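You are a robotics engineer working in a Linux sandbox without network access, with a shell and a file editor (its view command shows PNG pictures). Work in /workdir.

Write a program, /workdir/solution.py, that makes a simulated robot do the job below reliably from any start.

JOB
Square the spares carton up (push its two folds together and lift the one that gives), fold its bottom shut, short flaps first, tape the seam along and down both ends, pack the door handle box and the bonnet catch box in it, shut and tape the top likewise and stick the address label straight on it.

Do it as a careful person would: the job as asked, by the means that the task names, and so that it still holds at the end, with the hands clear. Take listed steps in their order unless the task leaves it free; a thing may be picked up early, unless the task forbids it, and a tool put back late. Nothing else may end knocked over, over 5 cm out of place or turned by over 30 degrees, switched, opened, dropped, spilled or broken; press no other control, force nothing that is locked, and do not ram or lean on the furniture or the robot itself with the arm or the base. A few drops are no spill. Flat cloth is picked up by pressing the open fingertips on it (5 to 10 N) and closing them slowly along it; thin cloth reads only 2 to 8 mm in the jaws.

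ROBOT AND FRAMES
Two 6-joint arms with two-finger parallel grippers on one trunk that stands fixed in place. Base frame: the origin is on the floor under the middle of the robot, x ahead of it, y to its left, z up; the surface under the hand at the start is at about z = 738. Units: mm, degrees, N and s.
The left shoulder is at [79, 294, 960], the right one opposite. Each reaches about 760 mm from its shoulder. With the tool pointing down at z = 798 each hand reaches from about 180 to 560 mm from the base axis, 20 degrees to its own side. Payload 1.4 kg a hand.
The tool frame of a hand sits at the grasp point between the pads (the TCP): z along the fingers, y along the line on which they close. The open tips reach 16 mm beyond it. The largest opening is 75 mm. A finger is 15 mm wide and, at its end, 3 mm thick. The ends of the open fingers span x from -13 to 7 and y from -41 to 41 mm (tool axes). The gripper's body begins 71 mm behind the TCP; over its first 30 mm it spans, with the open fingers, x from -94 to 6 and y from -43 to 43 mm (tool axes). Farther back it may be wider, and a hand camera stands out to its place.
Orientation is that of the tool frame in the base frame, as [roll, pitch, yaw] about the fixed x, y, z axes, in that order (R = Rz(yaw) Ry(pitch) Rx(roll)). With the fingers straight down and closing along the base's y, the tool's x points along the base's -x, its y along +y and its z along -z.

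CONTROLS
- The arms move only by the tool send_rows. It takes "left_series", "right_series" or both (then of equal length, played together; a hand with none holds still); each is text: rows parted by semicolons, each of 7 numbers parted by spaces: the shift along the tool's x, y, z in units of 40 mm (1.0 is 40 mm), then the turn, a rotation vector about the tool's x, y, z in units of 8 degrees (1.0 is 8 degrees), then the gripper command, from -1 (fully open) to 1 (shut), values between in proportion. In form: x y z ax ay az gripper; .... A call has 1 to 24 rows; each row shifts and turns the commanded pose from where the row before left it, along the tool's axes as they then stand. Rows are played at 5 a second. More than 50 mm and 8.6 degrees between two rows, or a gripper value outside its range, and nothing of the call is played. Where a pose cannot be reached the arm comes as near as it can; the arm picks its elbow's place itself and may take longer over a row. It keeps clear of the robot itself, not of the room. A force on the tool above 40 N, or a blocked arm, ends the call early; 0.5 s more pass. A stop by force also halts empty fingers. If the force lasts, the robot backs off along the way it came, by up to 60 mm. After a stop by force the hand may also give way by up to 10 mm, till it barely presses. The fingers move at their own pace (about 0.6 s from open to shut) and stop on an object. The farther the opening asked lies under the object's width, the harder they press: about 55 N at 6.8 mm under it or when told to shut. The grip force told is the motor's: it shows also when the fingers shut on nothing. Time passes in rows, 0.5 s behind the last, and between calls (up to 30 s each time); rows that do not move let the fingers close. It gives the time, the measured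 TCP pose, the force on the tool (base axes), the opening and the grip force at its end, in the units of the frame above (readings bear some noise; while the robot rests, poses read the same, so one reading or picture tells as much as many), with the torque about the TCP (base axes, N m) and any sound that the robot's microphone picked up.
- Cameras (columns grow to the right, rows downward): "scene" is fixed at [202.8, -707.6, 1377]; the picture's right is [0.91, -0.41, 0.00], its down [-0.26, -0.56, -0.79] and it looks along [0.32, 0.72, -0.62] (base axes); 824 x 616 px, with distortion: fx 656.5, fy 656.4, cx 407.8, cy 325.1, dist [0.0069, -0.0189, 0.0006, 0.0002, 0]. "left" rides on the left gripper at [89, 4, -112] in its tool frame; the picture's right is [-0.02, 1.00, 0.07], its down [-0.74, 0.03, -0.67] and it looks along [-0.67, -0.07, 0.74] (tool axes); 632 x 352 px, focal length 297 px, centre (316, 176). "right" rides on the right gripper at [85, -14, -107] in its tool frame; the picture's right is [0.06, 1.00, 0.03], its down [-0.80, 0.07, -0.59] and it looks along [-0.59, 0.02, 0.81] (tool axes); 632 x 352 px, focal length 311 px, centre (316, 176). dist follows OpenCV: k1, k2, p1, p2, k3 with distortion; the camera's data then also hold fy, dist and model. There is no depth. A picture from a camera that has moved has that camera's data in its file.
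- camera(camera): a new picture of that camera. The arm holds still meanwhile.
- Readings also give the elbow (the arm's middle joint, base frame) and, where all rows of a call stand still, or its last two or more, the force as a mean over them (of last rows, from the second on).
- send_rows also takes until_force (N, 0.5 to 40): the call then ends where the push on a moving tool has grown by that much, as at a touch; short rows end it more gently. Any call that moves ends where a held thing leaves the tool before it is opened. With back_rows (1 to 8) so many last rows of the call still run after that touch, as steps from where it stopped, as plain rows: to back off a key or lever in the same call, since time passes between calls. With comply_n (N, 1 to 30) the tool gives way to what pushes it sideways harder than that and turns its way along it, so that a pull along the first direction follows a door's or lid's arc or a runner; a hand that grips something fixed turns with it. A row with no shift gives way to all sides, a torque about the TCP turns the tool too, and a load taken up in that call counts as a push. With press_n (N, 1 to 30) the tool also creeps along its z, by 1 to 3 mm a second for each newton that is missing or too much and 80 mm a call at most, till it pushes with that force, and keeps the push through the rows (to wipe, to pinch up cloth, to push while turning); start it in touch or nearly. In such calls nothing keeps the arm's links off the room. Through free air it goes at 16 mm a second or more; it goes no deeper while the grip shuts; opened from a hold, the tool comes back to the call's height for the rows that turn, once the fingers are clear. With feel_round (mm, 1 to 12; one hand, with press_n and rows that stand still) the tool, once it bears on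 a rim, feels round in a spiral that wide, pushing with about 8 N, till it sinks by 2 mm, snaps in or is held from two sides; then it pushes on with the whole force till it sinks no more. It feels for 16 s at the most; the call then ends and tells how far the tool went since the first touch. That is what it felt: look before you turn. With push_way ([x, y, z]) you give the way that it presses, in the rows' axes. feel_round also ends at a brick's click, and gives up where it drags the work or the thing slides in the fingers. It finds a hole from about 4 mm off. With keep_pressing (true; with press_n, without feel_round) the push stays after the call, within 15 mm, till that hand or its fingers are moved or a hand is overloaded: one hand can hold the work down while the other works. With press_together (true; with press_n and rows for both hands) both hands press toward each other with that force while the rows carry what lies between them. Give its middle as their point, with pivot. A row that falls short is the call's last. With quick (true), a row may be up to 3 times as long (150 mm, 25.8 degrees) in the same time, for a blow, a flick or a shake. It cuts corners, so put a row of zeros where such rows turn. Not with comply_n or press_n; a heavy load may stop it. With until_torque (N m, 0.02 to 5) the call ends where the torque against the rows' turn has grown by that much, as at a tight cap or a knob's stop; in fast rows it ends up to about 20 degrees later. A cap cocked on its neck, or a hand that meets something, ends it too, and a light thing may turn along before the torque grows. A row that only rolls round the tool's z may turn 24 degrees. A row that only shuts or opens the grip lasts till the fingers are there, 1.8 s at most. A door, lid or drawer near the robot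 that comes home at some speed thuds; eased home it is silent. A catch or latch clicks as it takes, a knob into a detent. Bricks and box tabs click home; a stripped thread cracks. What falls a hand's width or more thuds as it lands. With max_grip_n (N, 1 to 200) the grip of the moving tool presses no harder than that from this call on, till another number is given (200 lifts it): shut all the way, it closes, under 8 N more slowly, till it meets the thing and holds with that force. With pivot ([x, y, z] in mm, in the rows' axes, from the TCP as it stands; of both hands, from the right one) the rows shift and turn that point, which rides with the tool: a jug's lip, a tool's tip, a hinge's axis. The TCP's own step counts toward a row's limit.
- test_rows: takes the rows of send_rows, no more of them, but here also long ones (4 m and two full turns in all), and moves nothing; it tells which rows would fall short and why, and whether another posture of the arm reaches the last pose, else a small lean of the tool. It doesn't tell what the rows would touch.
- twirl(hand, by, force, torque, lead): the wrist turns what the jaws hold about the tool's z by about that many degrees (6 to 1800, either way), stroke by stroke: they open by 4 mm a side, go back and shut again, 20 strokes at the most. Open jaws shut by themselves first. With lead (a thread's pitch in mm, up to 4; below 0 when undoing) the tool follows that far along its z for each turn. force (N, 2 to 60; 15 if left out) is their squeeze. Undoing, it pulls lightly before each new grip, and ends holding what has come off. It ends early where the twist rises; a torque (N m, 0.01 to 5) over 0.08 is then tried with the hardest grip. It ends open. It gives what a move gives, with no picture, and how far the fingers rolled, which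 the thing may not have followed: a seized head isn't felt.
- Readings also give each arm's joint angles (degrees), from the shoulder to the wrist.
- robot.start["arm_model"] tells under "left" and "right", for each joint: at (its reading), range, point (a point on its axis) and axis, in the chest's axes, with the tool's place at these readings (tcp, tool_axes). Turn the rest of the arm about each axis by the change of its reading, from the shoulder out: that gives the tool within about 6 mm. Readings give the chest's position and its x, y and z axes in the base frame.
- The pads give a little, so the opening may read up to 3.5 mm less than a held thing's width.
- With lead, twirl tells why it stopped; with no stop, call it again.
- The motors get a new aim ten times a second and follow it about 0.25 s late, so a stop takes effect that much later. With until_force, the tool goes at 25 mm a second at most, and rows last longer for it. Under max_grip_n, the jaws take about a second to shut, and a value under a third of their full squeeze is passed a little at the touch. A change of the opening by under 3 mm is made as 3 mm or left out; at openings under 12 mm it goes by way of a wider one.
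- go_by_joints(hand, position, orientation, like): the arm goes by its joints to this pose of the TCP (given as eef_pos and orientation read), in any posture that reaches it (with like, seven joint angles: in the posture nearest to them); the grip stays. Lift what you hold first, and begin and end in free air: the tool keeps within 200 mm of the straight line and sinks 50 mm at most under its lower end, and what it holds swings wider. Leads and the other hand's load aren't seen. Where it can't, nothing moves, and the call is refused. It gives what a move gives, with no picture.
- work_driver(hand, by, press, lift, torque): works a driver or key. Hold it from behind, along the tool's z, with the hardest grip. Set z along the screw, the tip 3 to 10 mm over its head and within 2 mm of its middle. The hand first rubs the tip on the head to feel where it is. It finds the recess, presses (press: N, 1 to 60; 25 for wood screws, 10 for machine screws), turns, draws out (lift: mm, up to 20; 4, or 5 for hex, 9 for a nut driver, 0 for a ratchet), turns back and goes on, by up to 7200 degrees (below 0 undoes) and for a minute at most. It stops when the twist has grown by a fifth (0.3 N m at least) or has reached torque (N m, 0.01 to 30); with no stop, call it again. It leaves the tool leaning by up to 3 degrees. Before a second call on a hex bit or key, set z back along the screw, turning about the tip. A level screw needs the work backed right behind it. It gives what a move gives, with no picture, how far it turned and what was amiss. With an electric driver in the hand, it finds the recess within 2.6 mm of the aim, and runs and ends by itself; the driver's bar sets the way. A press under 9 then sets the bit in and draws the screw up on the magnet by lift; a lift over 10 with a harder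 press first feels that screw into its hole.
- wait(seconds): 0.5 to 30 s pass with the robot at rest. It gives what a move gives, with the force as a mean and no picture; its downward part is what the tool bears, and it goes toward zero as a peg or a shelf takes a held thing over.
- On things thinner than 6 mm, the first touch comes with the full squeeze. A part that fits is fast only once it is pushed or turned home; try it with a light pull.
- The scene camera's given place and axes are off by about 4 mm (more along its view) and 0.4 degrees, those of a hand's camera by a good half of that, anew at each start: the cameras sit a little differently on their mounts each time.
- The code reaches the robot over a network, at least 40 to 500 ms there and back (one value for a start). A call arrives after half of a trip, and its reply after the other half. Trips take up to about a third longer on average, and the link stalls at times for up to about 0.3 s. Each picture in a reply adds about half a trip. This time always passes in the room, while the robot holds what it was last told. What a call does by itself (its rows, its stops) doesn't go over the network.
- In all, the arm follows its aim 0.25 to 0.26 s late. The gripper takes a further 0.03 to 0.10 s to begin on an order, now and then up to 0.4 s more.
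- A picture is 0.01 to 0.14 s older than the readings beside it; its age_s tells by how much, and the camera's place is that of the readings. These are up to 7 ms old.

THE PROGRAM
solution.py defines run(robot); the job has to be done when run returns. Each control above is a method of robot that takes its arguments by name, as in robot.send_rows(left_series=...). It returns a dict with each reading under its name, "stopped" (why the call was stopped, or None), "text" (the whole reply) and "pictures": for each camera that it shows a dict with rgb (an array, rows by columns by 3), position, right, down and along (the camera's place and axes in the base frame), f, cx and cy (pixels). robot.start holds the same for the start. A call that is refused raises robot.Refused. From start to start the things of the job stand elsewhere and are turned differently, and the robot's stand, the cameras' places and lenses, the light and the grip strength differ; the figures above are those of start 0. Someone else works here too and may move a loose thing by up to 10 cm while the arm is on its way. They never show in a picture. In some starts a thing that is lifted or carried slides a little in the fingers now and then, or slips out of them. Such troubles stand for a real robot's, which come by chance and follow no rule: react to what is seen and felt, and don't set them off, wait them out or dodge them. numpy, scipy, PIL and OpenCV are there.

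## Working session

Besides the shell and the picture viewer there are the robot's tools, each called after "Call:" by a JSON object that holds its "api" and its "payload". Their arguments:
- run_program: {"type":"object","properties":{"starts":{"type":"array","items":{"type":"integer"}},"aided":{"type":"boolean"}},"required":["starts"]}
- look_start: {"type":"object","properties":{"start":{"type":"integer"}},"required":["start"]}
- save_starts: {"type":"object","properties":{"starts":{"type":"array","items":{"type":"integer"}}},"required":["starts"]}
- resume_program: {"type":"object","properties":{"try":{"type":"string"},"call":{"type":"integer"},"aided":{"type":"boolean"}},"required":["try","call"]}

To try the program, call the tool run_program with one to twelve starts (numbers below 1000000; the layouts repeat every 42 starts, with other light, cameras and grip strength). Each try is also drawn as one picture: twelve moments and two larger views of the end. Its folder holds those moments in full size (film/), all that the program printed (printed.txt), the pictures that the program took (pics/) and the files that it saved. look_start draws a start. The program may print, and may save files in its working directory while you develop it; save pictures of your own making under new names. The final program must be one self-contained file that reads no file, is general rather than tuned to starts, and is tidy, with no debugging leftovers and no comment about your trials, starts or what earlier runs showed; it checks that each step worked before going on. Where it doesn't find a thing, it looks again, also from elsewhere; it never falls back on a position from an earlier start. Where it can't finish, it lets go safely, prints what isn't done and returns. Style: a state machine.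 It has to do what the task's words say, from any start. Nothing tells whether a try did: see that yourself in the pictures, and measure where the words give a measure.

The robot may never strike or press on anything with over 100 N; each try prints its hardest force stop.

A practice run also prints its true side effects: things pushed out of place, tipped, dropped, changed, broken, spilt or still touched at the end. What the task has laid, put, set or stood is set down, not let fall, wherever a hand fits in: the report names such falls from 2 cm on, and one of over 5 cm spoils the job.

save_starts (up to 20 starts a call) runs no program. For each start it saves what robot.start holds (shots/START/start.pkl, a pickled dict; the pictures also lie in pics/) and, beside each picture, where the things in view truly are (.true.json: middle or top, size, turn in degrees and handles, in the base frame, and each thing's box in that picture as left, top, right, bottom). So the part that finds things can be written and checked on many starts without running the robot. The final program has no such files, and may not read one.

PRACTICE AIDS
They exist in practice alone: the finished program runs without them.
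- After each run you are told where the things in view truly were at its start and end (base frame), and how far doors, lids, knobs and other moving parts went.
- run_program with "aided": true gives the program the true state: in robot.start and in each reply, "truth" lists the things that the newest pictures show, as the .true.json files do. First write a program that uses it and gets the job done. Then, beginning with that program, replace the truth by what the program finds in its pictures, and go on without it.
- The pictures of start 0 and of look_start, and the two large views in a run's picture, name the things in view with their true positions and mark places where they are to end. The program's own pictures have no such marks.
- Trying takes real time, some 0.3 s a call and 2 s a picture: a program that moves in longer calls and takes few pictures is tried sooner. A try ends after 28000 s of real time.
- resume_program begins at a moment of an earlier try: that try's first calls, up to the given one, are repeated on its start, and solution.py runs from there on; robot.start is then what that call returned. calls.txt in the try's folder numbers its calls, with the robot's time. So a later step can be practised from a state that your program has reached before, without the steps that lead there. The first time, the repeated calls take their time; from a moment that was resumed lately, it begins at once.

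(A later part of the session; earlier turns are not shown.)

Call:
{"api": "run_program", "payload": {"starts": [330,331,332,333,334,335,337,339,341,343,346,348], "aided": true}}

```text
start 330: the program ran to its end; ended at 2603 s after 1136 calls; force stops 0; side effects: none; picture: runs/092_start330/film.png
truly, at the start (base frame, mm): spares carton middle [470.0, -175.0, 737.0], turned -83.0 degrees; door handle box middle [485.0, 3.0, 752.0], turned 151.0 degrees; spares carton inside top [426.0, -181.0, 814.0], turned -83.0 degrees; bonnet catch box middle [525.0, 115.0, 753.0], turned 4.0 degrees; address label middle [671.0, -60.0, 810.0], turned -69.0 degrees; spares carton left bottom flap middle [382.0, -156.0, 743.0], turned to 0.0 degrees (shut 90.0, open 0.0); spares carton front bottom flap middle [382.0, -186.0, 737.0], turned to 0.0 degrees (shut 90.0, open 0.0); spares carton back bottom flap middle [400.0, -335.0, 746.0], turned to 0.0 degrees (shut 90.0, open 0.0); spares carton left wall middle [466.0, -145.0, 743.0], turned to 2.0 degrees (shut 90.0, open 0.0); spares carton right bottom flap middle [408.0, -364.0, 740.0], turned to -0.0 degrees (shut 90.0, open 0.0); spares carton back wall middle [489.0, -324.0, 746.0], turned to 178.0 degrees (shut 90.0, open 0.0); spares carton right wall middle [492.0, -354.0, 740.0], turned to 2.0 degrees (shut 90.0, open 0.0); spares carton left top flap middle [551.0, -135.0, 743.0], turned to 0.0 degrees (shut 90.0, open 0.0); spares carton front top flap middle [558.0, -164.0, 737.0], turned to 0.0 degrees (shut 90.0, open 0.0); spares carton back top flap middle [577.0, -313.0, 746.0], turned to 0.0 degrees (shut 90.0, open 0.0)
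truly, at the end (base frame, mm): spares carton middle [450.0, -175.0, 788.0], turned -57.0 degrees; address label middle [420.0, -198.0, 840.0], turned -144.0 degrees; spares carton back top flap middle [357.0, -243.0, 838.0], turned to 90.2 degrees (shut 90.0, open 0.0); spares carton back wall middle [325.0, -264.0, 788.0], turned to 91.9 degrees (shut 90.0, open 0.0); spares carton left top flap middle [351.0, -161.0, 834.0], turned to 89.9 degrees (shut 90.0, open 0.0); spares carton right top flap middle [425.0, -277.0, 834.0], turned to 89.9 degrees (shut 90.0, open 0.0); spares carton front top flap middle [419.0, -196.0, 838.0], turned to 90.2 degrees (shut 90.0, open 0.0); spares carton left wall middle [329.0, -130.0, 788.0], turned to 88.1 degrees (shut 90.0, open 0.0); spares carton right wall middle [446.0, -309.0, 788.0], turned to 88.1 degrees (shut 90.0, open 0.0)
truly, parts that move: spares carton left bottom flap turns from 90 (shut) to 0 (open) degrees: 0 at the start, -15.7 to 148.1 on the way, 89.7 at the end; spares carton front bottom flap turns from 90 (shut) to 0 (open) degrees: 0 at the start, -14.4 to 90.3 on the way, 90 at the end; spares carton back bottom flap turns from 90 (shut) to 0 (open) degrees: 0 at the start, -19.2 to 90.3 on the way, 90 at the end; spares carton left wall turns from 90 (shut) to 0 (open) degrees: 2 at the start, 2 to 135 on the way, 88.1 at the end; spares carton right bottom flap turns from 90 (shut) to 0 (open) degrees: -0 at the start, -0.3 to 144.5 on the way, 89.7 at the end; spares carton back wall turns from 90 (shut) to 0 (open) degrees: 178 at the start, 45 to 178 on the way, 91.9 at the end; spares carton right wall turns from 90 (shut) to 0 (open) degrees: 2 at the start, 2 to 92.6 on the way, 88.1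 at the end; spares carton left top flap turns from 90 (shut) to 0 (open) degrees: 0 at the start, -15.8 to 139.1 on the way, 89.9 at the end

start 331: the program ran to its end; ended at 1929 s after 919 calls; force stops 0; side effects: none; picture: runs/092_start331/film.png
truly, at the start (base frame, mm): spares carton middle [394.0, -71.0, 737.0], turned -96.0 degrees; door handle box middle [381.0, 189.0, 753.0], turned 134.0 degrees; spares carton inside top [349.0, -66.0, 814.0], turned -96.0 degrees; bonnet catch box middle [317.0, 99.0, 754.0], turned -169.0 degrees; address label middle [521.0, 107.0, 811.0], turned -103.0 degrees; spares carton back bottom flap middle [289.0, -210.0, 746.0], turned to 0.0 degrees (shut 90.0, open 0.0); spares carton front bottom flap middle [305.0, -61.0, 737.0], turned to 0.0 degrees (shut 90.0, open 0.0); spares carton left bottom flap middle [312.0, -32.0, 744.0], turned to 0.0 degrees (shut 90.0, open 0.0); spares carton back wall middle [377.0, -220.0, 746.0], turned to 178.0 degrees (shut 90.0, open 0.0); spares carton right bottom flap middle [290.0, -241.0, 740.0], turned to -0.0 degrees (shut 90.0, open 0.0); spares carton left wall middle [397.0, -41.0, 744.0], turned to 2.0 degrees (shut 90.0, open 0.0); label feeder middle [546.0, 101.0, 773.0], turned -103.0 degrees; spares carton right wall middle [374.0, -250.0, 740.0], turned to 2.0 degrees (shut 90.0, open 0.0); spares carton back top flap middle [466.0, -230.0, 746.0], turned to 0.0 degrees (shut 90.0, open 0.0); spares carton front top flap middle [482.0, -81.0, 737.0], turned to 0.0 degrees (shut 90.0, open 0.0); spares carton left top flap middle [481.0, -50.0, 744.0], turned to 0.0 degrees (shut 90.0, open 0.0)
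truly, at the end (base frame, mm): spares carton middle [457.0, -64.0, 788.0], turned -46.0 degrees; address label middle [427.0, -91.0, 841.0], turned -135.0 degrees; spares carton back top flap middle [377.0, -147.0, 839.0], turned to 90.2 degrees (shut 90.0, open 0.0); spares carton back wall middle [349.0, -173.0, 788.0], turned to 91.7 degrees (shut 90.0, open 0.0); spares carton right top flap middle [450.0, -169.0, 835.0], turned to 90.0 degrees (shut 90.0, open 0.0); spares carton left top flap middle [356.0, -68.0, 835.0], turned to 90.2 degrees (shut 90.0, open 0.0); spares carton left wall middle [329.0, -41.0, 788.0], turned to 88.3 degrees (shut 90.0, open 0.0); spares carton front top flap middle [430.0, -90.0, 838.0], turned to 90.3 degrees (shut 90.0, open 0.0); blue tape gun middle [396.0, -536.0, 765.0], turned 68.0 degrees; spares carton back bottom flap middle [377.0, -147.0, 737.0], turned to 90.0 degrees (shut 90.0, open 0.0); spares carton right wall middle [477.0, -195.0, 788.0], turned to 88.3 degrees (shut 90.0, open 0.0)
truly, parts that move: spares carton back bottom flap turns from 90 (shut) to 0 (open) degrees: 0 at the start, -20.1 to 90.3 on the way, 90 at the end; spares carton front bottom flap turns from 90 (shut) to 0 (open) degrees: 0 at the start, -13.9 to 90.3 on the way, 90 at the end; spares carton left bottom flap turns from 90 (shut) to 0 (open) degrees: 0 at the start, -15.7 to 149.2 on the way, 89.7 at the end; spares carton back wall turns from 90 (shut) to 0 (open) degrees: 178 at the start, 45 to 178 on the way, 91.7 at the end; spares carton right bottom flap turns from 90 (shut) to 0 (open) degrees: -0 at the start, -0 to 144.6 on the way, 89.7 at the end; spares carton left wall turns from 90 (shut) to 0 (open) degrees: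 2 at the start, 2 to 135 on the way, 88.3 at the end; spares carton right wall turns from 90 (shut) to 0 (open) degrees: 2 at the start, 2 to 135 on the way, 88.3 at the end; spares carton back top flap turns from 90 (shut) to 0 (open) degrees: 0 at the start, -9.6 to 90.3 on the way, 90.2 at the end

start 332: the program ran to its end; ended at 2314 s after 1136 calls; force stops 0; side effects: none; picture: runs/092_start332/film.png
truly, at the start (base frame, mm): spares carton middle [351.0, -170.0, 732.0], turned -3.0 degrees; door handle box middle [375.0, 302.0, 748.0], turned -5.0 degrees; spares carton inside top [348.0, -215.0, 809.0], turned -3.0 degrees; bonnet catch box middle [298.0, 134.0, 749.0], turned -161.0 degrees; address label middle [508.0, 198.0, 806.0], turned -99.0 degrees; spares carton left wall middle [321.0, -168.0, 739.0], turned to 2.0 degrees (shut 90.0, open 0.0); spares carton left bottom flap middle [316.0, -253.0, 739.0], turned to 0.0 degrees (shut 90.0, open 0.0); spares carton left top flap middle [326.0, -83.0, 739.0], turned to 0.0 degrees (shut 90.0, open 0.0); spares carton front top flap middle [356.0, -81.0, 732.0], turned to 0.0 degrees (shut 90.0, open 0.0); label feeder middle [534.0, 194.0, 768.0], turned -99.0 degrees; spares carton front bottom flap middle [346.0, -259.0, 732.0], turned to 0.0 degrees (shut 90.0, open 0.0); spares carton back wall middle [501.0, -179.0, 742.0], turned to 178.0 degrees (shut 90.0, open 0.0); spares carton back top flap middle [506.0, -90.0, 742.0], turned to 0.0 degrees (shut 90.0, open 0.0); spares carton back bottom flap middle [495.0, -268.0, 742.0], turned to 0.0 degrees (shut 90.0, open 0.0)
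truly, at the end (base frame, mm): spares carton middle [476.0, -41.0, 783.0], turned -44.0 degrees; address label middle [446.0, -71.0, 836.0], turned -136.0 degrees; spares carton back top flap middle [400.0, -128.0, 834.0], turned to 90.2 degrees (shut 90.0, open 0.0); spares carton back wall middle [373.0, -155.0, 783.0], turned to 92.2 degrees (shut 90.0, open 0.0); spares carton right top flap middle [473.0, -147.0, 830.0], turned to 90.0 degrees (shut 90.0, open 0.0); spares carton left top flap middle [377.0, -49.0, 830.0], turned to 90.0 degrees (shut 90.0, open 0.0); spares carton left wall middle [348.0, -24.0, 783.0], turned to 87.8 degrees (shut 90.0, open 0.0); spares carton front top flap middle [450.0, -68.0, 834.0], turned to 90.3 degrees (shut 90.0, open 0.0); spares carton right wall middle [501.0, -172.0, 783.0], turned to 87.8 degrees (shut 90.0, open 0.0)
truly, parts that move: spares carton left wall turns from 90 (shut) to 0 (open) degrees: 2 at the start, 2 to 135 on the way, 87.8 at the end; spares carton left bottom flap turns from 90 (shut) to 0 (open) degrees: 0 at the start, -15.5 to 149.2 on the way, 89.7 at the end; spares carton left top flap turns from 90 (shut) to 0 (open) degrees: 0 at the start, -15.5 to 149 on the way, 90 at the end; spares carton front top flap turns from 90 (shut) to 0 (open) degrees: 0 at the start, -19.7 to 90.3 on the way, 90.3 at the end; spares carton front bottom flap turns from 90 (shut) to 0 (open) degrees: 0 at the start, -16.4 to 90.3 on the way, 90 at the end; spares carton back wall turns from 90 (shut) to 0 (open) degrees: 178 at the start, 45 to 178 on the way, 92.2 at the end; spares carton back top flap turns from 90 (shut) to 0 (open) degrees: 0 at the start, -19.3 to 90.3 on the way, 90.2 at the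 end; spares carton back bottom flap turns from 90 (shut) to 0 (open) degrees: 0 at the start, -20 to 90.3 on the way, 90 at the end

start 333: the program ran to its end; ended at 2404 s after 1210 calls; force stops 0; side effects: none; picture: runs/092_start333/film.png
truly, at the start (base frame, mm): spares carton middle [478.0, -73.0, 746.0], turned -153.0 degrees; door handle box middle [545.0, 137.0, 761.0], turned 102.0 degrees; spares carton inside top [458.0, -34.0, 823.0], turned -153.0 degrees; bonnet catch box middle [678.0, 88.0, 762.0], turned -180.0 degrees; address label middle [708.0, -50.0, 819.0], turned -126.0 degrees; spares carton back top flap middle [384.0, -220.0, 755.0], turned to 0.0 degrees (shut 90.0, open 0.0); spares carton back wall middle [344.0, -141.0, 755.0], turned to 178.0 degrees (shut 90.0, open 0.0); spares carton back bottom flap middle [304.0, -61.0, 755.0], turned to 0.0 degrees (shut 90.0, open 0.0); spares carton front top flap middle [518.0, -153.0, 746.0], turned to 0.0 degrees (shut 90.0, open 0.0); spares carton left top flap middle [543.0, -136.0, 753.0], turned to 0.0 degrees (shut 90.0, open 0.0); spares carton left wall middle [505.0, -60.0, 753.0], turned to 2.0 degrees (shut 90.0, open 0.0); spares carton front bottom flap middle [438.0, 6.0, 746.0], turned to 0.0 degrees (shut 90.0, open 0.0); spares carton left bottom flap middle [467.0, 16.0, 753.0], turned to 0.0 degrees (shut 90.0, open 0.0); blue tape gun middle [306.0, -498.0, 773.0], turned -21.0 degrees; label feeder middle [729.0, -65.0, 782.0], turned -126.0 degrees
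truly, at the end (base frame, mm): spares carton middle [477.0, -45.0, 797.0], turned -45.0 degrees; address label middle [449.0, -76.0, 849.0], turned -134.0 degrees; spares carton back top flap middle [400.0, -131.0, 847.0], turned to 90.2 degrees (shut 90.0, open 0.0); spares carton back wall middle [373.0, -158.0, 797.0], turned to 92.5 degrees (shut 90.0, open 0.0); blue tape gun middle [320.0, -501.0, 773.0], turned -18.0 degrees; spares carton right top flap middle [473.0, -151.0, 843.0], turned to 90.0 degrees (shut 90.0, open 0.0); spares carton left top flap middle [378.0, -52.0, 843.0], turned to 90.2 degrees (shut 90.0, open 0.0); spares carton left wall middle [350.0, -26.0, 797.0], turned to 87.5 degrees (shut 90.0, open 0.0); spares carton front top flap middle [450.0, -72.0, 847.0], turned to 90.3 degrees (shut 90.0, open 0.0); spares carton right wall middle [501.0, -177.0, 797.0], turned to 87.5 degrees (shut 90.0, open 0.0)
truly, parts that move: spares carton back top flap turns from 90 (shut) to 0 (open) degrees: 0 at the start, -9.5 to 90.3 on the way, 90.2 at the end; spares carton back wall turns from 90 (shut) to 0 (open) degrees: 178 at the start, 45 to 178 on the way, 92.5 at the end; spares carton back bottom flap turns from 90 (shut) to 0 (open) degrees: 0 at the start, -18 to 90.3 on the way, 90 at the end; spares carton front top flap turns from 90 (shut) to 0 (open) degrees: 0 at the start, -20.1 to 90.3 on the way, 90.3 at the end; spares carton left top flap turns from 90 (shut) to 0 (open) degrees: 0 at the start, -15.2 to 149.8 on the way, 90.2 at the end; spares carton left wall turns from 90 (shut) to 0 (open) degrees: 2 at the start, 2 to 135 on the way, 87.5 at the end; spares carton front bottom flap turns from 90 (shut) to 0 (open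) degrees: 0 at the start, -14.8 to 90.3 on the way, 90 at the end; spares carton left bottom flap turns from 90 (shut) to 0 (open) degrees: 0 at the start, -15.3 to 149.2 on the way, 89.7 at the end

start 334: the program ran to its end; ended at 1966 s after 976 calls; force stops 0; side effects: none; picture: runs/092_start334/film.png
truly, at the start (base frame, mm): spares carton middle [492.0, -204.0, 741.0], turned -76.0 degrees; door handle box middle [453.0, -4.0, 756.0], turned -89.0 degrees; spares carton inside top [449.0, -215.0, 817.0], turned -76.0 degrees; bonnet catch box middle [418.0, 168.0, 757.0], turned -55.0 degrees; address label middle [612.0, 80.0, 814.0], turned -84.0 degrees; spares carton left bottom flap middle [402.0, -196.0, 747.0], turned to 0.0 degrees (shut 90.0, open 0.0); spares carton front bottom flap middle [406.0, -226.0, 741.0], turned to 0.0 degrees (shut 90.0, open 0.0); spares carton left wall middle [485.0, -175.0, 747.0], turned to 2.0 degrees (shut 90.0, open 0.0); spares carton back bottom flap middle [442.0, -371.0, 750.0], turned to 0.0 degrees (shut 90.0, open 0.0); spares carton back wall middle [528.0, -350.0, 750.0], turned to 178.0 degrees (shut 90.0, open 0.0); spares carton left top flap middle [567.0, -155.0, 747.0], turned to 0.0 degrees (shut 90.0, open 0.0); spares carton front top flap middle [578.0, -183.0, 741.0], turned to 0.0 degrees (shut 90.0, open 0.0); spares carton back top flap middle [615.0, -329.0, 750.0], turned to 0.0 degrees (shut 90.0, open 0.0)
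truly, at the end (base frame, mm): spares carton middle [474.0, -44.0, 791.0], turned -44.0 degrees; address label middle [446.0, -76.0, 845.0], turned -136.0 degrees; spares carton back top flap middle [398.0, -131.0, 842.0], turned to 90.2 degrees (shut 90.0, open 0.0); spares carton back wall middle [372.0, -159.0, 791.0], turned to 92.5 degrees (shut 90.0, open 0.0); spares carton right top flap middle [471.0, -150.0, 838.0], turned to 89.9 degrees (shut 90.0, open 0.0); spares carton left top flap middle [375.0, -53.0, 838.0], turned to 89.9 degrees (shut 90.0, open 0.0); spares carton left wall middle [346.0, -27.0, 791.0], turned to 87.5 degrees (shut 90.0, open 0.0); spares carton front top flap middle [447.0, -71.0, 842.0], turned to 90.0 degrees (shut 90.0, open 0.0); spares carton right wall middle [500.0, -176.0, 791.0], turned to 87.5 degrees (shut 90.0, open 0.0)
truly, parts that move: spares carton left bottom flap turns from 90 (shut) to 0 (open) degrees: 0 at the start, -16.3 to 147.9 on the way, 89.7 at the end; spares carton front bottom flap turns from 90 (shut) to 0 (open) degrees: 0 at the start, -14.9 to 90.3 on the way, 90 at the end; spares carton left wall turns from 90 (shut) to 0 (open) degrees: 2 at the start, 2 to 135 on the way, 87.5 at the end; spares carton back bottom flap turns from 90 (shut) to 0 (open) degrees: 0 at the start, -19.4 to 90.3 on the way, 90 at the end; spares carton back wall turns from 90 (shut) to 0 (open) degrees: 178 at the start, 45 to 178 on the way, 92.5 at the end; spares carton left top flap turns from 90 (shut) to 0 (open) degrees: 0 at the start, -16.1 to 147.8 on the way, 89.9 at the end; spares carton front top flap turns from 90 (shut) to 0 (open) degrees: 0 at the start, -18.6 to 90.3 on the way, 90 at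 the end; spares carton back top flap turns from 90 (shut) to 0 (open) degrees: 0 at the start, -1.2 to 90.4 on the way, 90.2 at the end

start 335: the program ran to its end; ended at 3222 s after 1645 calls; force stops 0; side effects: none; picture: runs/092_start335/film.png
truly, at the start (base frame, mm): spares carton middle [376.0, -118.0, 733.0], turned -97.0 degrees; door handle box middle [449.0, 54.0, 749.0], turned -47.0 degrees; spares carton inside top [332.0, -112.0, 810.0], turned -97.0 degrees; bonnet catch box middle [501.0, 201.0, 750.0], turned 159.0 degrees; address label middle [656.0, 40.0, 806.0], turned -142.0 degrees; spares carton back wall middle [356.0, -267.0, 742.0], turned to 178.0 degrees (shut 90.0, open 0.0); spares carton back bottom flap middle [268.0, -255.0, 742.0], turned to 0.0 degrees (shut 90.0, open 0.0); spares carton right bottom flap middle [268.0, -285.0, 736.0], turned to -0.0 degrees (shut 90.0, open 0.0); spares carton left wall middle [380.0, -88.0, 739.0], turned to 2.0 degrees (shut 90.0, open 0.0); spares carton front bottom flap middle [288.0, -106.0, 733.0], turned to 0.0 degrees (shut 90.0, open 0.0); spares carton back top flap middle [445.0, -278.0, 742.0], turned to 0.0 degrees (shut 90.0, open 0.0); spares carton left bottom flap middle [295.0, -77.0, 739.0], turned to 0.0 degrees (shut 90.0, open 0.0); spares carton front top flap middle [464.0, -129.0, 733.0], turned to 0.0 degrees (shut 90.0, open 0.0); spares carton left top flap middle [464.0, -99.0, 739.0], turned to 0.0 degrees (shut 90.0, open 0.0); blue tape gun middle [147.0, -481.0, 760.0], turned -39.0 degrees; label feeder middle [672.0, 20.0, 769.0], turned -142.0 degrees
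truly, at the end (base frame, mm): spares carton middle [476.0, -38.0, 784.0], turned -44.0 degrees; address label middle [448.0, -68.0, 836.0], turned -132.0 degrees; spares carton back top flap middle [401.0, -126.0, 834.0], turned to 90.2 degrees (shut 90.0, open 0.0); blue tape gun middle [156.0, -490.0, 760.0], turned -28.0 degrees; spares carton back wall middle [374.0, -153.0, 784.0], turned to 92.6 degrees (shut 90.0, open 0.0); spares carton right top flap middle [473.0, -144.0, 830.0], turned to 90.0 degrees (shut 90.0, open 0.0); spares carton left top flap middle [376.0, -47.0, 830.0], turned to 90.0 degrees (shut 90.0, open 0.0); spares carton left wall middle [348.0, -22.0, 784.0], turned to 87.4 degrees (shut 90.0, open 0.0); spares carton front top flap middle [449.0, -65.0, 834.0], turned to 90.3 degrees (shut 90.0, open 0.0); spares carton right wall middle [502.0, -169.0, 784.0], turned to 87.4 degrees (shut 90.0, open 0.0)
truly, parts that move: spares carton back wall turns from 90 (shut) to 0 (open) degrees: 178 at the start, 45 to 178 on the way, 92.6 at the end; spares carton back bottom flap turns from 90 (shut) to 0 (open) degrees: 0 at the start, -17.9 to 90.3 on the way, 90 at the end; spares carton right bottom flap turns from 90 (shut) to 0 (open) degrees: -0 at the start, -0 to 144.5 on the way, 89.7 at the end; spares carton left wall turns from 90 (shut) to 0 (open) degrees: 2 at the start, 2 to 135 on the way, 87.4 at the end; spares carton front bottom flap turns from 90 (shut) to 0 (open) degrees: 0 at the start, -14.8 to 90.3 on the way, 90 at the end; spares carton back top flap turns from 90 (shut) to 0 (open) degrees: 0 at the start, -8.3 to 90.3 on the way, 90.2 at the end; spares carton left bottom flap turns from 90 (shut) to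 0 (open) degrees: 0 at the start, -16 to 148.6 on the way, 89.7 at the end; spares carton front top flap turns from 90 (shut) to 0 (open) degrees: 0 at the start, -20.9 to 90.3 on the way, 90.3 at the end

start 337: the program ran to its end; ended at 2452 s after 1379 calls; force stops 0; side effects: none; picture: runs/092_start337/film.png
truly, at the start (base frame, mm): spares carton middle [415.0, -253.0, 740.0], turned -87.0 degrees; door handle box middle [530.0, -107.0, 757.0], turned -27.0 degrees; spares carton inside top [370.0, -255.0, 817.0], turned -87.0 degrees; bonnet catch box middle [306.0, -69.0, 758.0], turned 122.0 degrees; address label middle [583.0, 36.0, 813.0], turned -76.0 degrees; spares carton left bottom flap middle [328.0, -227.0, 746.0], turned to 0.0 degrees (shut 90.0, open 0.0); spares carton front bottom flap middle [326.0, -258.0, 740.0], turned to 0.0 degrees (shut 90.0, open 0.0); spares carton back bottom flap middle [335.0, -407.0, 749.0], turned to 0.0 degrees (shut 90.0, open 0.0); spares carton left wall middle [413.0, -222.0, 746.0], turned to 2.0 degrees (shut 90.0, open 0.0); spares carton right bottom flap middle [340.0, -437.0, 742.0], turned to -0.0 degrees (shut 90.0, open 0.0); spares carton back wall middle [423.0, -402.0, 749.0], turned to 178.0 degrees (shut 90.0, open 0.0); spares carton right wall middle [425.0, -432.0, 742.0], turned to 2.0 degrees (shut 90.0, open 0.0); spares carton left top flap middle [498.0, -218.0, 746.0], turned to 0.0 degrees (shut 90.0, open 0.0); spares carton front top flap middle [503.0, -247.0, 740.0], turned to 0.0 degrees (shut 90.0, open 0.0); spares carton back top flap middle [512.0, -397.0, 749.0], turned to 0.0 degrees (shut 90.0, open 0.0); label feeder middle [608.0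, 42.0, 776.0], turned -76.0 degrees
truly, at the end (base frame, mm): spares carton middle [502.0, -128.0, 790.0], turned -40.0 degrees; address label middle [305.0, -63.0, 738.0], turned 94.0 degrees; spares carton back top flap middle [432.0, -220.0, 841.0], turned to 90.3 degrees (shut 90.0, open 0.0); spares carton left top flap middle [404.0, -143.0, 837.0], turned to 90.0 degrees (shut 90.0, open 0.0); spares carton back wall middle [408.0, -249.0, 791.0], turned to 92.5 degrees (shut 90.0, open 0.0); spares carton left wall middle [374.0, -120.0, 791.0], turned to 87.5 degrees (shut 90.0, open 0.0); spares carton right top flap middle [506.0, -235.0, 837.0], turned to 90.0 degrees (shut 90.0, open 0.0); spares carton front top flap middle [478.0, -157.0, 841.0], turned to 90.3 degrees (shut 90.0, open 0.0); spares carton right wall middle [536.0, -258.0, 791.0], turned to 87.5 degrees (shut 90.0, open 0.0)
truly, parts that move: spares carton left bottom flap turns from 90 (shut) to 0 (open) degrees: 0 at the start, -14.9 to 150.1 on the way, 89.7 at the end; spares carton front bottom flap turns from 90 (shut) to 0 (open) degrees: 0 at the start, -15.7 to 90.3 on the way, 90 at the end; spares carton back bottom flap turns from 90 (shut) to 0 (open) degrees: 0 at the start, -16.6 to 90.3 on the way, 90 at the end; spares carton left wall turns from 90 (shut) to 0 (open) degrees: 2 at the start, 2 to 135 on the way, 87.5 at the end; spares carton right bottom flap turns from 90 (shut) to 0 (open) degrees: -0 at the start, -0 to 144.7 on the way, 89.7 at the end; spares carton back wall turns from 90 (shut) to 0 (open) degrees: 178 at the start, 45 to 178 on the way, 92.5 at the end; spares carton right wall turns from 90 (shut) to 0 (open) degrees: 2 at the start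, 2 to 135 on the way, 87.5 at the end; spares carton left top flap turns from 90 (shut) to 0 (open) degrees: 0 at the start, -15.3 to 134.7 on the way, 90 at the end

start 339: the program ran to its end; ended at 1450 s after 681 calls; force stops 0; side effects: none; picture: runs/092_start339/film.png
truly, at the start (base frame, mm): spares carton middle [381.0, -39.0, 739.0], turned -112.0 degrees; door handle box middle [287.0, 254.0, 756.0], turned 96.0 degrees; spares carton inside top [340.0, -22.0, 816.0], turned -112.0 degrees; bonnet catch box middle [206.0, 245.0, 757.0], turned 88.0 degrees; address label middle [490.0, 152.0, 812.0], turned -86.0 degrees; spares carton front bottom flap middle [299.0, -6.0, 739.0], turned to 0.0 degrees (shut 90.0, open 0.0); spares carton left bottom flap middle [313.0, 21.0, 745.0], turned to 0.0 degrees (shut 90.0, open 0.0); spares carton back bottom flap middle [243.0, -145.0, 748.0], turned to 0.0 degrees (shut 90.0, open 0.0); spares carton left wall middle [392.0, -11.0, 745.0], turned to 2.0 degrees (shut 90.0, open 0.0); spares carton right bottom flap middle [236.0, -174.0, 742.0], turned to -0.0 degrees (shut 90.0, open 0.0); spares carton back wall middle [326.0, -178.0, 748.0], turned to 178.0 degrees (shut 90.0, open 0.0); spares carton right wall middle [314.0, -206.0, 742.0], turned to 2.0 degrees (shut 90.0, open 0.0); label feeder middle [516.0, 154.0, 775.0], turned -86.0 degrees; spares carton left top flap middle [471.0, -42.0, 745.0], turned to 0.0 degrees (shut 90.0, open 0.0); spares carton front top flap middle [464.0, -72.0, 739.0], turned to 0.0 degrees (shut 90.0, open 0.0); spares carton back top flap middle [408.0, -211.0, 748.0], turned to 0.0 degrees (shut 90.0, open 0.0)
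truly, at the end (base frame, mm): spares carton middle [453.0, -222.0, 790.0], turned -78.0 degrees; door handle box middle [419.0, -238.0, 764.0], turned -79.0 degrees; bonnet catch box middle [205.0, 278.0, 757.0], turned 103.0 degrees; address label middle [490.0, 152.0, 812.0], turned -86.0 degrees; spares carton back top flap middle [305.0, -261.0, 878.0], turned to 0.7 degrees (shut 90.0, open 0.0); spares carton right top flap middle [401.0, -346.0, 875.0], turned to 0.0 degrees (shut 90.0, open 0.0); spares carton back wall middle [304.0, -261.0, 790.0], turned to 92.5 degrees (shut 90.0, open 0.0); spares carton left top flap middle [356.0, -137.0, 875.0], turned to -0.7 degrees (shut 90.0, open 0.0); spares carton front top flap middle [455.0, -221.0, 878.0], turned to -3.5 degrees (shut 90.0, open 0.0); spares carton right wall middle [401.0, -346.0, 790.0], turned to 87.5 degrees (shut 90.0, open 0.0); spares carton left wall middle [356.0, -137.0, 790.0], turned to 87.5 degrees (shut 90.0, open 0.0); spares carton right bottom flap middle [392.0, -309.0, 743.0], turned to 89.9 degrees (shut 90.0, open 0.0); spares carton left bottom flap middle [365.0, -174.0, 743.0], turned to 89.9 degrees (shut 90.0, open 0.0); blue tape gun middle [350.0, -558.0, 766.0], turned 39.0 degrees
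truly, parts that move: spares carton front bottom flap turns from 90 (shut) to 0 (open) degrees: 0 at the start, -15.7 to 90.3 on the way, 90.2 at the end; spares carton left bottom flap turns from 90 (shut) to 0 (open) degrees: 0 at the start, -14.9 to 149 on the way, 89.9 at the end; spares carton back bottom flap turns from 90 (shut) to 0 (open) degrees: 0 at the start, -19.2 to 90.3 on the way, 90.2 at the end; spares carton left wall turns from 90 (shut) to 0 (open) degrees: 2 at the start, 2 to 135 on the way, 87.5 at the end; spares carton right bottom flap turns from 90 (shut) to 0 (open) degrees: -0 at the start, -0.1 to 145 on the way, 89.9 at the end; spares carton back wall turns from 90 (shut) to 0 (open) degrees: 178 at the start, 45 to 178 on the way, 92.5 at the end; spares carton right wall turns from 90 (shut) to 0 (open) degrees: 2 at the start, 2 to 135 on the way, 87.5 at the end; spares carton left top flap turns from 90 (shut) to 0 (open) degrees: 0 at the start, -0.7 to 13.3 on the way, -0.7 at the end

start 341: the program ran to its end; ended at 2028 s after 1003 calls; force stops 0; side effects: none; picture: runs/092_start341/film.png
truly, at the start (base frame, mm): spares carton middle [501.0, -174.0, 742.0], turned -65.0 degrees; door handle box middle [384.0, 77.0, 757.0], turned 174.0 degrees; spares carton inside top [461.0, -192.0, 819.0], turned -65.0 degrees; bonnet catch box middle [334.0, 220.0, 758.0], turned 84.0 degrees; address label middle [542.0, 123.0, 816.0], turned -60.0 degrees; spares carton left bottom flap middle [412.0, -181.0, 749.0], turned to 0.0 degrees (shut 90.0, open 0.0); spares carton front bottom flap middle [421.0, -210.0, 742.0], turned to 0.0 degrees (shut 90.0, open 0.0); spares carton left wall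 middle [489.0, -146.0, 749.0], turned to 2.0 degrees (shut 90.0, open 0.0); spares carton back bottom flap middle [483.0, -347.0, 751.0], turned to 0.0 degrees (shut 90.0, open 0.0); spares carton left top flap middle [566.0, -111.0, 749.0], turned to 0.0 degrees (shut 90.0, open 0.0); spares carton right bottom flap middle [499.0, -373.0, 745.0], turned to -0.0 degrees (shut 90.0, open 0.0); spares carton back wall middle [564.0, -310.0, 751.0], turned to 178.0 degrees (shut 90.0, open 0.0); spares carton front top flap middle [582.0, -137.0, 742.0], turned to 0.0 degrees (shut 90.0, open 0.0); spares carton back top flap middle [645.0, -273.0, 751.0], turned to 0.0 degrees (shut 90.0, open 0.0); label feeder middle [565.0, 136.0, 778.0], turned -60.0 degrees; blue tape gun middle [560.0, -498.0, 769.0], turned 24.0 degrees
truly, at the end (base frame, mm): spares carton middle [517.0, -71.0, 793.0], turned -59.0 degrees; address label middle [487.0, -95.0, 846.0], turned -151.0 degrees; spares carton back top flap middle [421.0, -135.0, 843.0], turned to 90.2 degrees (shut 90.0, open 0.0); spares carton back wall middle [388.0, -154.0, 793.0], turned to 92.5 degrees (shut 90.0, open 0.0); spares carton right top flap middle [486.0, -172.0, 840.0], turned to 89.9 degrees (shut 90.0, open 0.0); spares carton left top flap middle [419.0, -53.0, 840.0], turned to 90.0 degrees (shut 90.0, open 0.0); spares carton left wall middle [398.0, -21.0, 793.0], turned to 87.5 degrees (shut 90.0, open 0.0); spares carton front top flap middle [484.0, -90.0, 843.0], turned to 90.1 degrees (shut 90.0, open 0.0); spares carton right wall middle [506.0, -205.0, 793.0], turned to 87.5 degrees (shut 90.0, open 0.0)
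truly, parts that move: spares carton left bottom flap turns from 90 (shut) to 0 (open) degrees: 0 at the start, -15.4 to 149.8 on the way, 89.7 at the end; spares carton front bottom flap turns from 90 (shut) to 0 (open) degrees: 0 at the start, -14.1 to 90.3 on the way, 90 at the end; spares carton left wall turns from 90 (shut) to 0 (open) degrees: 2 at the start, 2 to 135 on the way, 87.5 at the end; spares carton back bottom flap turns from 90 (shut) to 0 (open) degrees: 0 at the start, -18.4 to 90.3 on the way, 90 at the end; spares carton left top flap turns from 90 (shut) to 0 (open) degrees: 0 at the start, -15.2 to 149.5 on the way, 90 at the end; spares carton right bottom flap turns from 90 (shut) to 0 (open) degrees: -0 at the start, -0.3 to 143.8 on the way, 89.7 at the end; spares carton back wall turns from 90 (shut) to 0 (open) degrees: 178 at the start, 45 to 178 on the way, 92.5 at the end; spares carton front top flap turns from 90 (shut) to 0 (open) degrees: 0 at the start, -0.3 to 90.3 on the way, 90.1 at the end

start 343: the program ran to its end; ended at 1993 s after 943 calls; force stops 0; side effects: none; picture: runs/092_start343/film.png
truly, at the start (base frame, mm): spares carton middle [390.0, -134.0, 739.0], turned -81.0 degrees; door handle box middle [377.0, 122.0, 754.0], turned -61.0 degrees; spares carton inside top [346.0, -141.0, 816.0], turned -81.0 degrees; bonnet catch box middle [521.0, 67.0, 755.0], turned -90.0 degrees; address label middle [630.0, 76.0, 813.0], turned -94.0 degrees; spares carton back bottom flap middle [325.0, -295.0, 748.0], turned to 0.0 degrees (shut 90.0, open 0.0); spares carton front bottom flap middle [302.0, -147.0, 739.0], turned to 0.0 degrees (shut 90.0, open 0.0); spares carton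 left bottom flap middle [301.0, -117.0, 746.0], turned to 0.0 degrees (shut 90.0, open 0.0); spares carton back wall middle [413.0, -282.0, 748.0], turned to 178.0 degrees (shut 90.0, open 0.0); spares carton left wall middle [385.0, -104.0, 746.0], turned to 2.0 degrees (shut 90.0, open 0.0); spares carton right bottom flap middle [333.0, -325.0, 742.0], turned to -0.0 degrees (shut 90.0, open 0.0); spares carton right wall middle [417.0, -312.0, 742.0], turned to 2.0 degrees (shut 90.0, open 0.0); spares carton back top flap middle [500.0, -268.0, 748.0], turned to 0.0 degrees (shut 90.0, open 0.0); spares carton front top flap middle [478.0, -120.0, 739.0], turned to 0.0 degrees (shut 90.0, open 0.0); spares carton left top flap middle [469.0, -91.0, 746.0], turned to 0.0 degrees (shut 90.0, open 0.0); spares carton right top flap middle [501.0, -299.0, 742.0], turned to -0.0 degrees (shut 90.0, open 0.0)
truly, at the end (base frame, mm): spares carton middle [480.0, -51.0, 790.0], turned -46.0 degrees; address label middle [452.0, -82.0, 843.0], turned -136.0 degrees; spares carton back top flap middle [401.0, -136.0, 841.0], turned to 90.2 degrees (shut 90.0, open 0.0); spares carton back wall middle [374.0, -163.0, 790.0], turned to 92.5 degrees (shut 90.0, open 0.0); spares carton right top flap middle [474.0, -157.0, 837.0], turned to 89.9 degrees (shut 90.0, open 0.0); spares carton left top flap middle [380.0, -57.0, 837.0], turned to 89.9 degrees (shut 90.0, open 0.0); spares carton left wall middle [352.0, -30.0, 790.0], turned to 87.5 degrees (shut 90.0, open 0.0); spares carton front top flap middle [452.0, -78.0, 841.0], turned to 90.1 degrees (shut 90.0, open 0.0); spares carton right wall middle [501.0, -184.0, 790.0], turned to 87.5 degrees (shut 90.0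, open 0.0); spares carton back bottom flap middle [401.0, -136.0, 739.0], turned to 90.0 degrees (shut 90.0, open 0.0)
truly, parts that move: spares carton back bottom flap turns from 90 (shut) to 0 (open) degrees: 0 at the start, -18.4 to 90.3 on the way, 90 at the end; spares carton front bottom flap turns from 90 (shut) to 0 (open) degrees: 0 at the start, -14.8 to 90.3 on the way, 90 at the end; spares carton left bottom flap turns from 90 (shut) to 0 (open) degrees: 0 at the start, -15.5 to 149 on the way, 89.7 at the end; spares carton back wall turns from 90 (shut) to 0 (open) degrees: 178 at the start, 45 to 178 on the way, 92.5 at the end; spares carton left wall turns from 90 (shut) to 0 (open) degrees: 2 at the start, 2 to 135 on the way, 87.5 at the end; spares carton right bottom flap turns from 90 (shut) to 0 (open) degrees: -0 at the start, -0.3 to 144.2 on the way, 89.7 at the end; spares carton right wall turns from 90 (shut) to 0 (open) degrees: 2 at the start, 2 to 135 on the way, 87.5 at the end; spares carton back top flap turns from 90 (shut) to 0 (open) degrees: 0 at the start, -7.8 to 90.3 on the way, 90.2 at the end

start 346: the program ran to its end; ended at 2252 s after 1061 calls; force stops 0; side effects: none; picture: runs/092_start346/film.png
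truly, at the start (base frame, mm): door handle box middle [561.0, 186.0, 766.0], turned 98.0 degrees; spares carton inside top [402.0, -194.0, 825.0], turned 111.0 degrees; bonnet catch box middle [414.0, 97.0, 767.0], turned -43.0 degrees; address label middle [650.0, -15.0, 822.0], turned -113.0 degrees; spares carton right bottom flap middle [377.0, -11.0, 751.0], turned to -0.0 degrees (shut 90.0, open 0.0); spares carton back bottom flap middle [391.0, -38.0, 758.0], turned to 0.0 degrees (shut 90.0, open 0.0); spares carton left top flap middle [292.0, -268.0, 755.0], turned to 0.0 degrees (shut 90.0, open 0.0); spares carton back wall middle [308.0, -70.0, 758.0], turned to 178.0 degrees (shut 90.0, open 0.0); spares carton left wall middle [371.0, -238.0, 755.0], turned to 2.0 degrees (shut 90.0, open 0.0); spares carton front top flap middle [278.0, -241.0, 749.0], turned to 0.0 degrees (shut 90.0, open 0.0); spares carton left bottom flap middle [451.0, -208.0, 755.0], turned to 0.0 degrees (shut 90.0, open 0.0); spares carton back top flap middle [225.0, -101.0, 758.0], turned to 0.0 degrees (shut 90.0, open 0.0); spares carton front bottom flap middle [444.0, -179.0, 749.0], turned to 0.0 degrees (shut 90.0, open 0.0); leaflet middle [522.0, -457.0, 879.0], turned -153.0 degrees; blue tape gun middle [124.0, -514.0, 776.0], turned -16.0 degrees; label feeder middle [674.0, -25.0, 784.0], turned -113.0 degrees
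truly, at the end (base frame, mm): spares carton middle [475.0, -38.0, 799.0], turned -44.0 degrees; address label middle [448.0, -64.0, 852.0], turned -133.0 degrees; spares carton back top flap middle [399.0, -125.0, 850.0], turned to 90.2 degrees (shut 90.0, open 0.0); spares carton back wall middle [373.0, -152.0, 799.0], turned to 92.5 degrees (shut 90.0, open 0.0); blue tape gun middle [120.0, -513.0, 776.0], turned -13.0 degrees; spares carton right top flap middle [472.0, -144.0, 846.0], turned to 90.0 degrees (shut 90.0, open 0.0); spares carton left top flap middle [376.0, -46.0, 846.0], turned to 90.0 degrees (shut 90.0, open 0.0); spares carton left wall middle [348.0, -20.0, 799.0], turned to 87.5 degrees (shut 90.0, open 0.0); spares carton front top flap middle [449.0, -65.0, 850.0], turned to 90.3 degrees (shut 90.0, open 0.0); leaflet middle [522.0, -457.0, 879.0], turned -153.0 degrees; spares carton right wall middle [500.0, -170.0, 799.0], turned to 87.5 degrees (shut 90.0, open 0.0)
truly, parts that move: spares carton right bottom flap turns from 90 (shut) to 0 (open) degrees: -0 at the start, -0 to 144.3 on the way, 89.7 at the end; spares carton back bottom flap turns from 90 (shut) to 0 (open) degrees: 0 at the start, -16.5 to 90.3 on the way, 90 at the end; spares carton left top flap turns from 90 (shut) to 0 (open) degrees: 0 at the start, -15.1 to 134.5 on the way, 90 at the end; spares carton back wall turns from 90 (shut) to 0 (open) degrees: 178 at the start, 45 to 178 on the way, 92.5 at the end; spares carton left wall turns from 90 (shut) to 0 (open) degrees: 2 at the start, 2 to 135 on the way, 87.5 at the end; spares carton front top flap turns from 90 (shut) to 0 (open) degrees: 0 at the start, -19.2 to 90.3 on the way, 90.3 at the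 end; spares carton left bottom flap turns from 90 (shut) to 0 (open) degrees: 0 at the start, -15.3 to 149.1 on the way, 89.7 at the end; spares carton back top flap turns from 90 (shut) to 0 (open) degrees: 0 at the start, -9.5 to 90.3 on the way, 90.2 at the end

start 348: the program ran to its end; ended at 2298 s after 1094 calls; force stops 0; side effects: none; picture: runs/092_start348/film.png
truly, at the start (base frame, mm): spares carton middle [335.0, -171.0, 744.0], turned -123.0 degrees; door handle box middle [697.0, 36.0, 762.0], turned -107.0 degrees; spares carton inside top [298.0, -147.0, 821.0], turned -123.0 degrees; bonnet catch box middle [459.0, 1.0, 763.0], turned 107.0 degrees; address label middle [679.0, -119.0, 818.0], turned -146.0 degrees; spares carton back wall middle [253.0, -296.0, 753.0], turned to 178.0 degrees (shut 90.0, open 0.0); spares carton back top flap middle [327.0, -345.0, 753.0], turned to 0.0 degrees (shut 90.0, open 0.0); spares carton back bottom flap middle [179.0, -247.0, 753.0], turned to 0.0 degrees (shut 90.0, open 0.0); spares carton left wall middle [352.0, -146.0, 751.0], turned to 2.0 degrees (shut 90.0, open 0.0); spares carton front top flap middle [410.0, -220.0, 744.0], turned to 0.0 degrees (shut 90.0, open 0.0); spares carton left top flap middle [423.0, -193.0, 751.0], turned to 0.0 degrees (shut 90.0, open 0.0); spares carton front bottom flap middle [261.0, -122.0, 744.0], turned to 0.0 degrees (shut 90.0, open 0.0); spares carton left bottom flap middle [281.0, -99.0, 751.0], turned to 0.0 degrees (shut 90.0, open 0.0); blue tape gun middle [188.0, -523.0, 771.0], turned -12.0 degrees
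truly, at the end (base frame, mm): spares carton middle [474.0, -47.0, 795.0], turned -45.0 degrees; address label middle [444.0, -77.0, 848.0], turned -134.0 degrees; spares carton back top flap middle [396.0, -133.0, 845.0], turned to 90.2 degrees (shut 90.0, open 0.0); spares carton back wall middle [369.0, -160.0, 795.0], turned to 92.6 degrees (shut 90.0, open 0.0); blue tape gun middle [181.0, -521.0, 771.0], turned -9.0 degrees; spares carton right top flap middle [469.0, -153.0, 842.0], turned to 89.9 degrees (shut 90.0, open 0.0); spares carton left top flap middle [374.0, -54.0, 842.0], turned to 89.9 degrees (shut 90.0, open 0.0); spares carton left wall middle [346.0, -28.0, 795.0], turned to 87.4 degrees (shut 90.0, open 0.0); spares carton front top flap middle [447.0, -74.0, 846.0], turned to 89.8 degrees (shut 90.0, open 0.0); spares carton right wall middle [497.0, -179.0, 795.0], turned to 87.4 degrees (shut 90.0, open 0.0)
truly, parts that move: spares carton back wall turns from 90 (shut) to 0 (open) degrees: 178 at the start, 45 to 178 on the way, 92.6 at the end; spares carton back top flap turns from 90 (shut) to 0 (open) degrees: 0 at the start, -7.4 to 90.3 on the way, 90.2 at the end; spares carton back bottom flap turns from 90 (shut) to 0 (open) degrees: 0 at the start, -16.2 to 90.3 on the way, 90 at the end; spares carton left wall turns from 90 (shut) to 0 (open) degrees: 2 at the start, 2 to 135 on the way, 87.4 at the end; spares carton front top flap turns from 90 (shut) to 0 (open) degrees: 0 at the start, -1.2 to 90.3 on the way, 89.8 at the end; spares carton left top flap turns from 90 (shut) to 0 (open) degrees: 0 at the start, -16 to 134.1 on the way, 89.9 at the end; spares carton front bottom flap turns from 90 (shut) to 0 (open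) degrees: 0 at the start, -15.9 to 90.3 on the way, 90 at the end; spares carton left bottom flap turns from 90 (shut) to 0 (open) degrees: 0 at the start, -15.5 to 149.2 on the way, 89.7 at the end
```

```bash
cd /workdir && for d in runs/092_*; do echo "== ${d##*start}"; grep -E "^[a-z_]+: |Not done|CRASH" $d/out.txt | cut -c1-90 | uniq -c | head -14; done; echo; tail -42 runs/092_start339/out.txt | cut -c1-130
```

```text
== 330
      1 take_gun: stopped in row 10 (right hand): the held thing left the tool; the commanded pose
      2 peel: the left hand has no room for that
== 331
== 332
      1 tape: stopped in row 10 (right hand): the held thing left the tool; the commanded pose is 
      1 fetch_gun: stopped in row 9 (right hand): the held thing left the tool; the commanded pose
== 333
      1 tape: stopped in row 9 (right hand): the held thing left the tool; the commanded pose is n
      1 pack: stopped in row 4 (left hand): the held thing left the tool; the commanded pose is no
      1 arrange: stopped in row 7 (left hand): the held thing left the tool; the commanded pose is
== 334
== 335
      1 take_gun: the tape gun is not in the jaws as it should be
     11 fetch_gun: the tape gun is not in the jaws as it should be
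      1 tape: stopped in row 16 (right hand): the held thing left the tool; the commanded pose is 
      1 pack: stopped in row 5 (left hand): the held thing left the tool; the commanded pose is no
== 337
      1 peel: the label is not in the jaws
      3 make_way: the address label was not found
      1 peel: the address label was not found
      2 make_way: the address label was not found
      1 peel: the address label was not found
      1 make_way: the address label was not found
      1 peel: the address label was not found
      1 Not done: stick the label on straight; put the tape gun back
== 339
      1 Not done: pack the bonnet catch box; fold the top; tape the top; stick the label on straig
== 341
      1 pack: the bonnet catch box is no longer where it was
== 343
== 346
      1 arrange: stopped in row 7 (left hand): the held thing left the tool; the commanded pose is
== 348
      1 arrange: the door handle box is no longer where it was
      3 pack: the bonnet catch box does not go down into the carton

  see bonnet #109 (190 249 90) err [ 0 -3  0] -0.7  0.36
  see bonnet #110 (189 263 95) err [ 0 -3  0] -0.1  0.34
19 pack t1226 cpu170
  see bonnet #111 (188 263 95) err [-1 -3  0] -0.3  0.35
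20 arrange t1230 cpu171
  see bonnet #112 (188 262 95) err [ 0 -3  0] -0.3  0.35
  see bonnet #113 (187 285 105) err [-1 -1  0] -0.2  0.33
21 pack t1271 cpu188
  see bonnet #114 (187 284 105) err [-1 -2  0] -0.2  0.33
22 arrange t1275 cpu189
  see bonnet #115 (187 283 105) err [-1 -2  0] -0.4  0.33
23 pack t1293 cpu203
  see bonnet #116 (187 284 105) err [-1 -1  0] -0.2  0.33
24 arrange t1297 cpu203
  see bonnet #117 (187 284 105) err [-1 -2  0] -0.3  0.33
25 pack t1315 cpu217
  see bonnet #118 (187 284 105) err [-1 -1  0] -0.1  0.33
26 arrange t1319 cpu217
  see bonnet #119 (187 284 105) err [-1 -2  0] -0.3  0.33
27 pack t1336 cpu230
  see bonnet #120 (187 284 105) err [-1 -2  0] -0.2  0.34
28 arrange t1341 cpu231
  see bonnet #121 (187 285 105) err [-1 -1  0] -0.3  0.34
29 pack t1359 cpu244
  see bonnet #122 (187 284 105) err [-1 -1  0] -0.3  0.33
30 arrange t1362 cpu244
  see bonnet #123 (187 284 105) err [-1 -1  0] -0.2  0.34
31 pack t1380 cpu258
  see bonnet #124 (187 284 105) err [-1 -1  0] -0.3  0.33
32 arrange t1384 cpu259
  see bonnet #125 (187 284 105) err [-1 -2  0] -0.4  0.33
33 pack t1401 cpu272
  see bonnet #126 (187 284 105) err [-1 -1  0] -0.1  0.33
34 arrange t1405 cpu272
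  see bonnet #127 (186 284 105) err [-2 -2  0] -0.2  0.33
35 pack t1423 cpu286
  see bonnet #128 (188 283 105) err [ 0 -2  0] -0.3  0.33
36 arrange t1427 cpu287
  see bonnet #129 (187 284 105) err [-1 -1  0] -0.2  0.33
37 give_up t1444 cpu300
Not done: pack the bonnet catch box; fold the top; tape the top; stick the label on straight; put the tape gun back
peak MB 378
```

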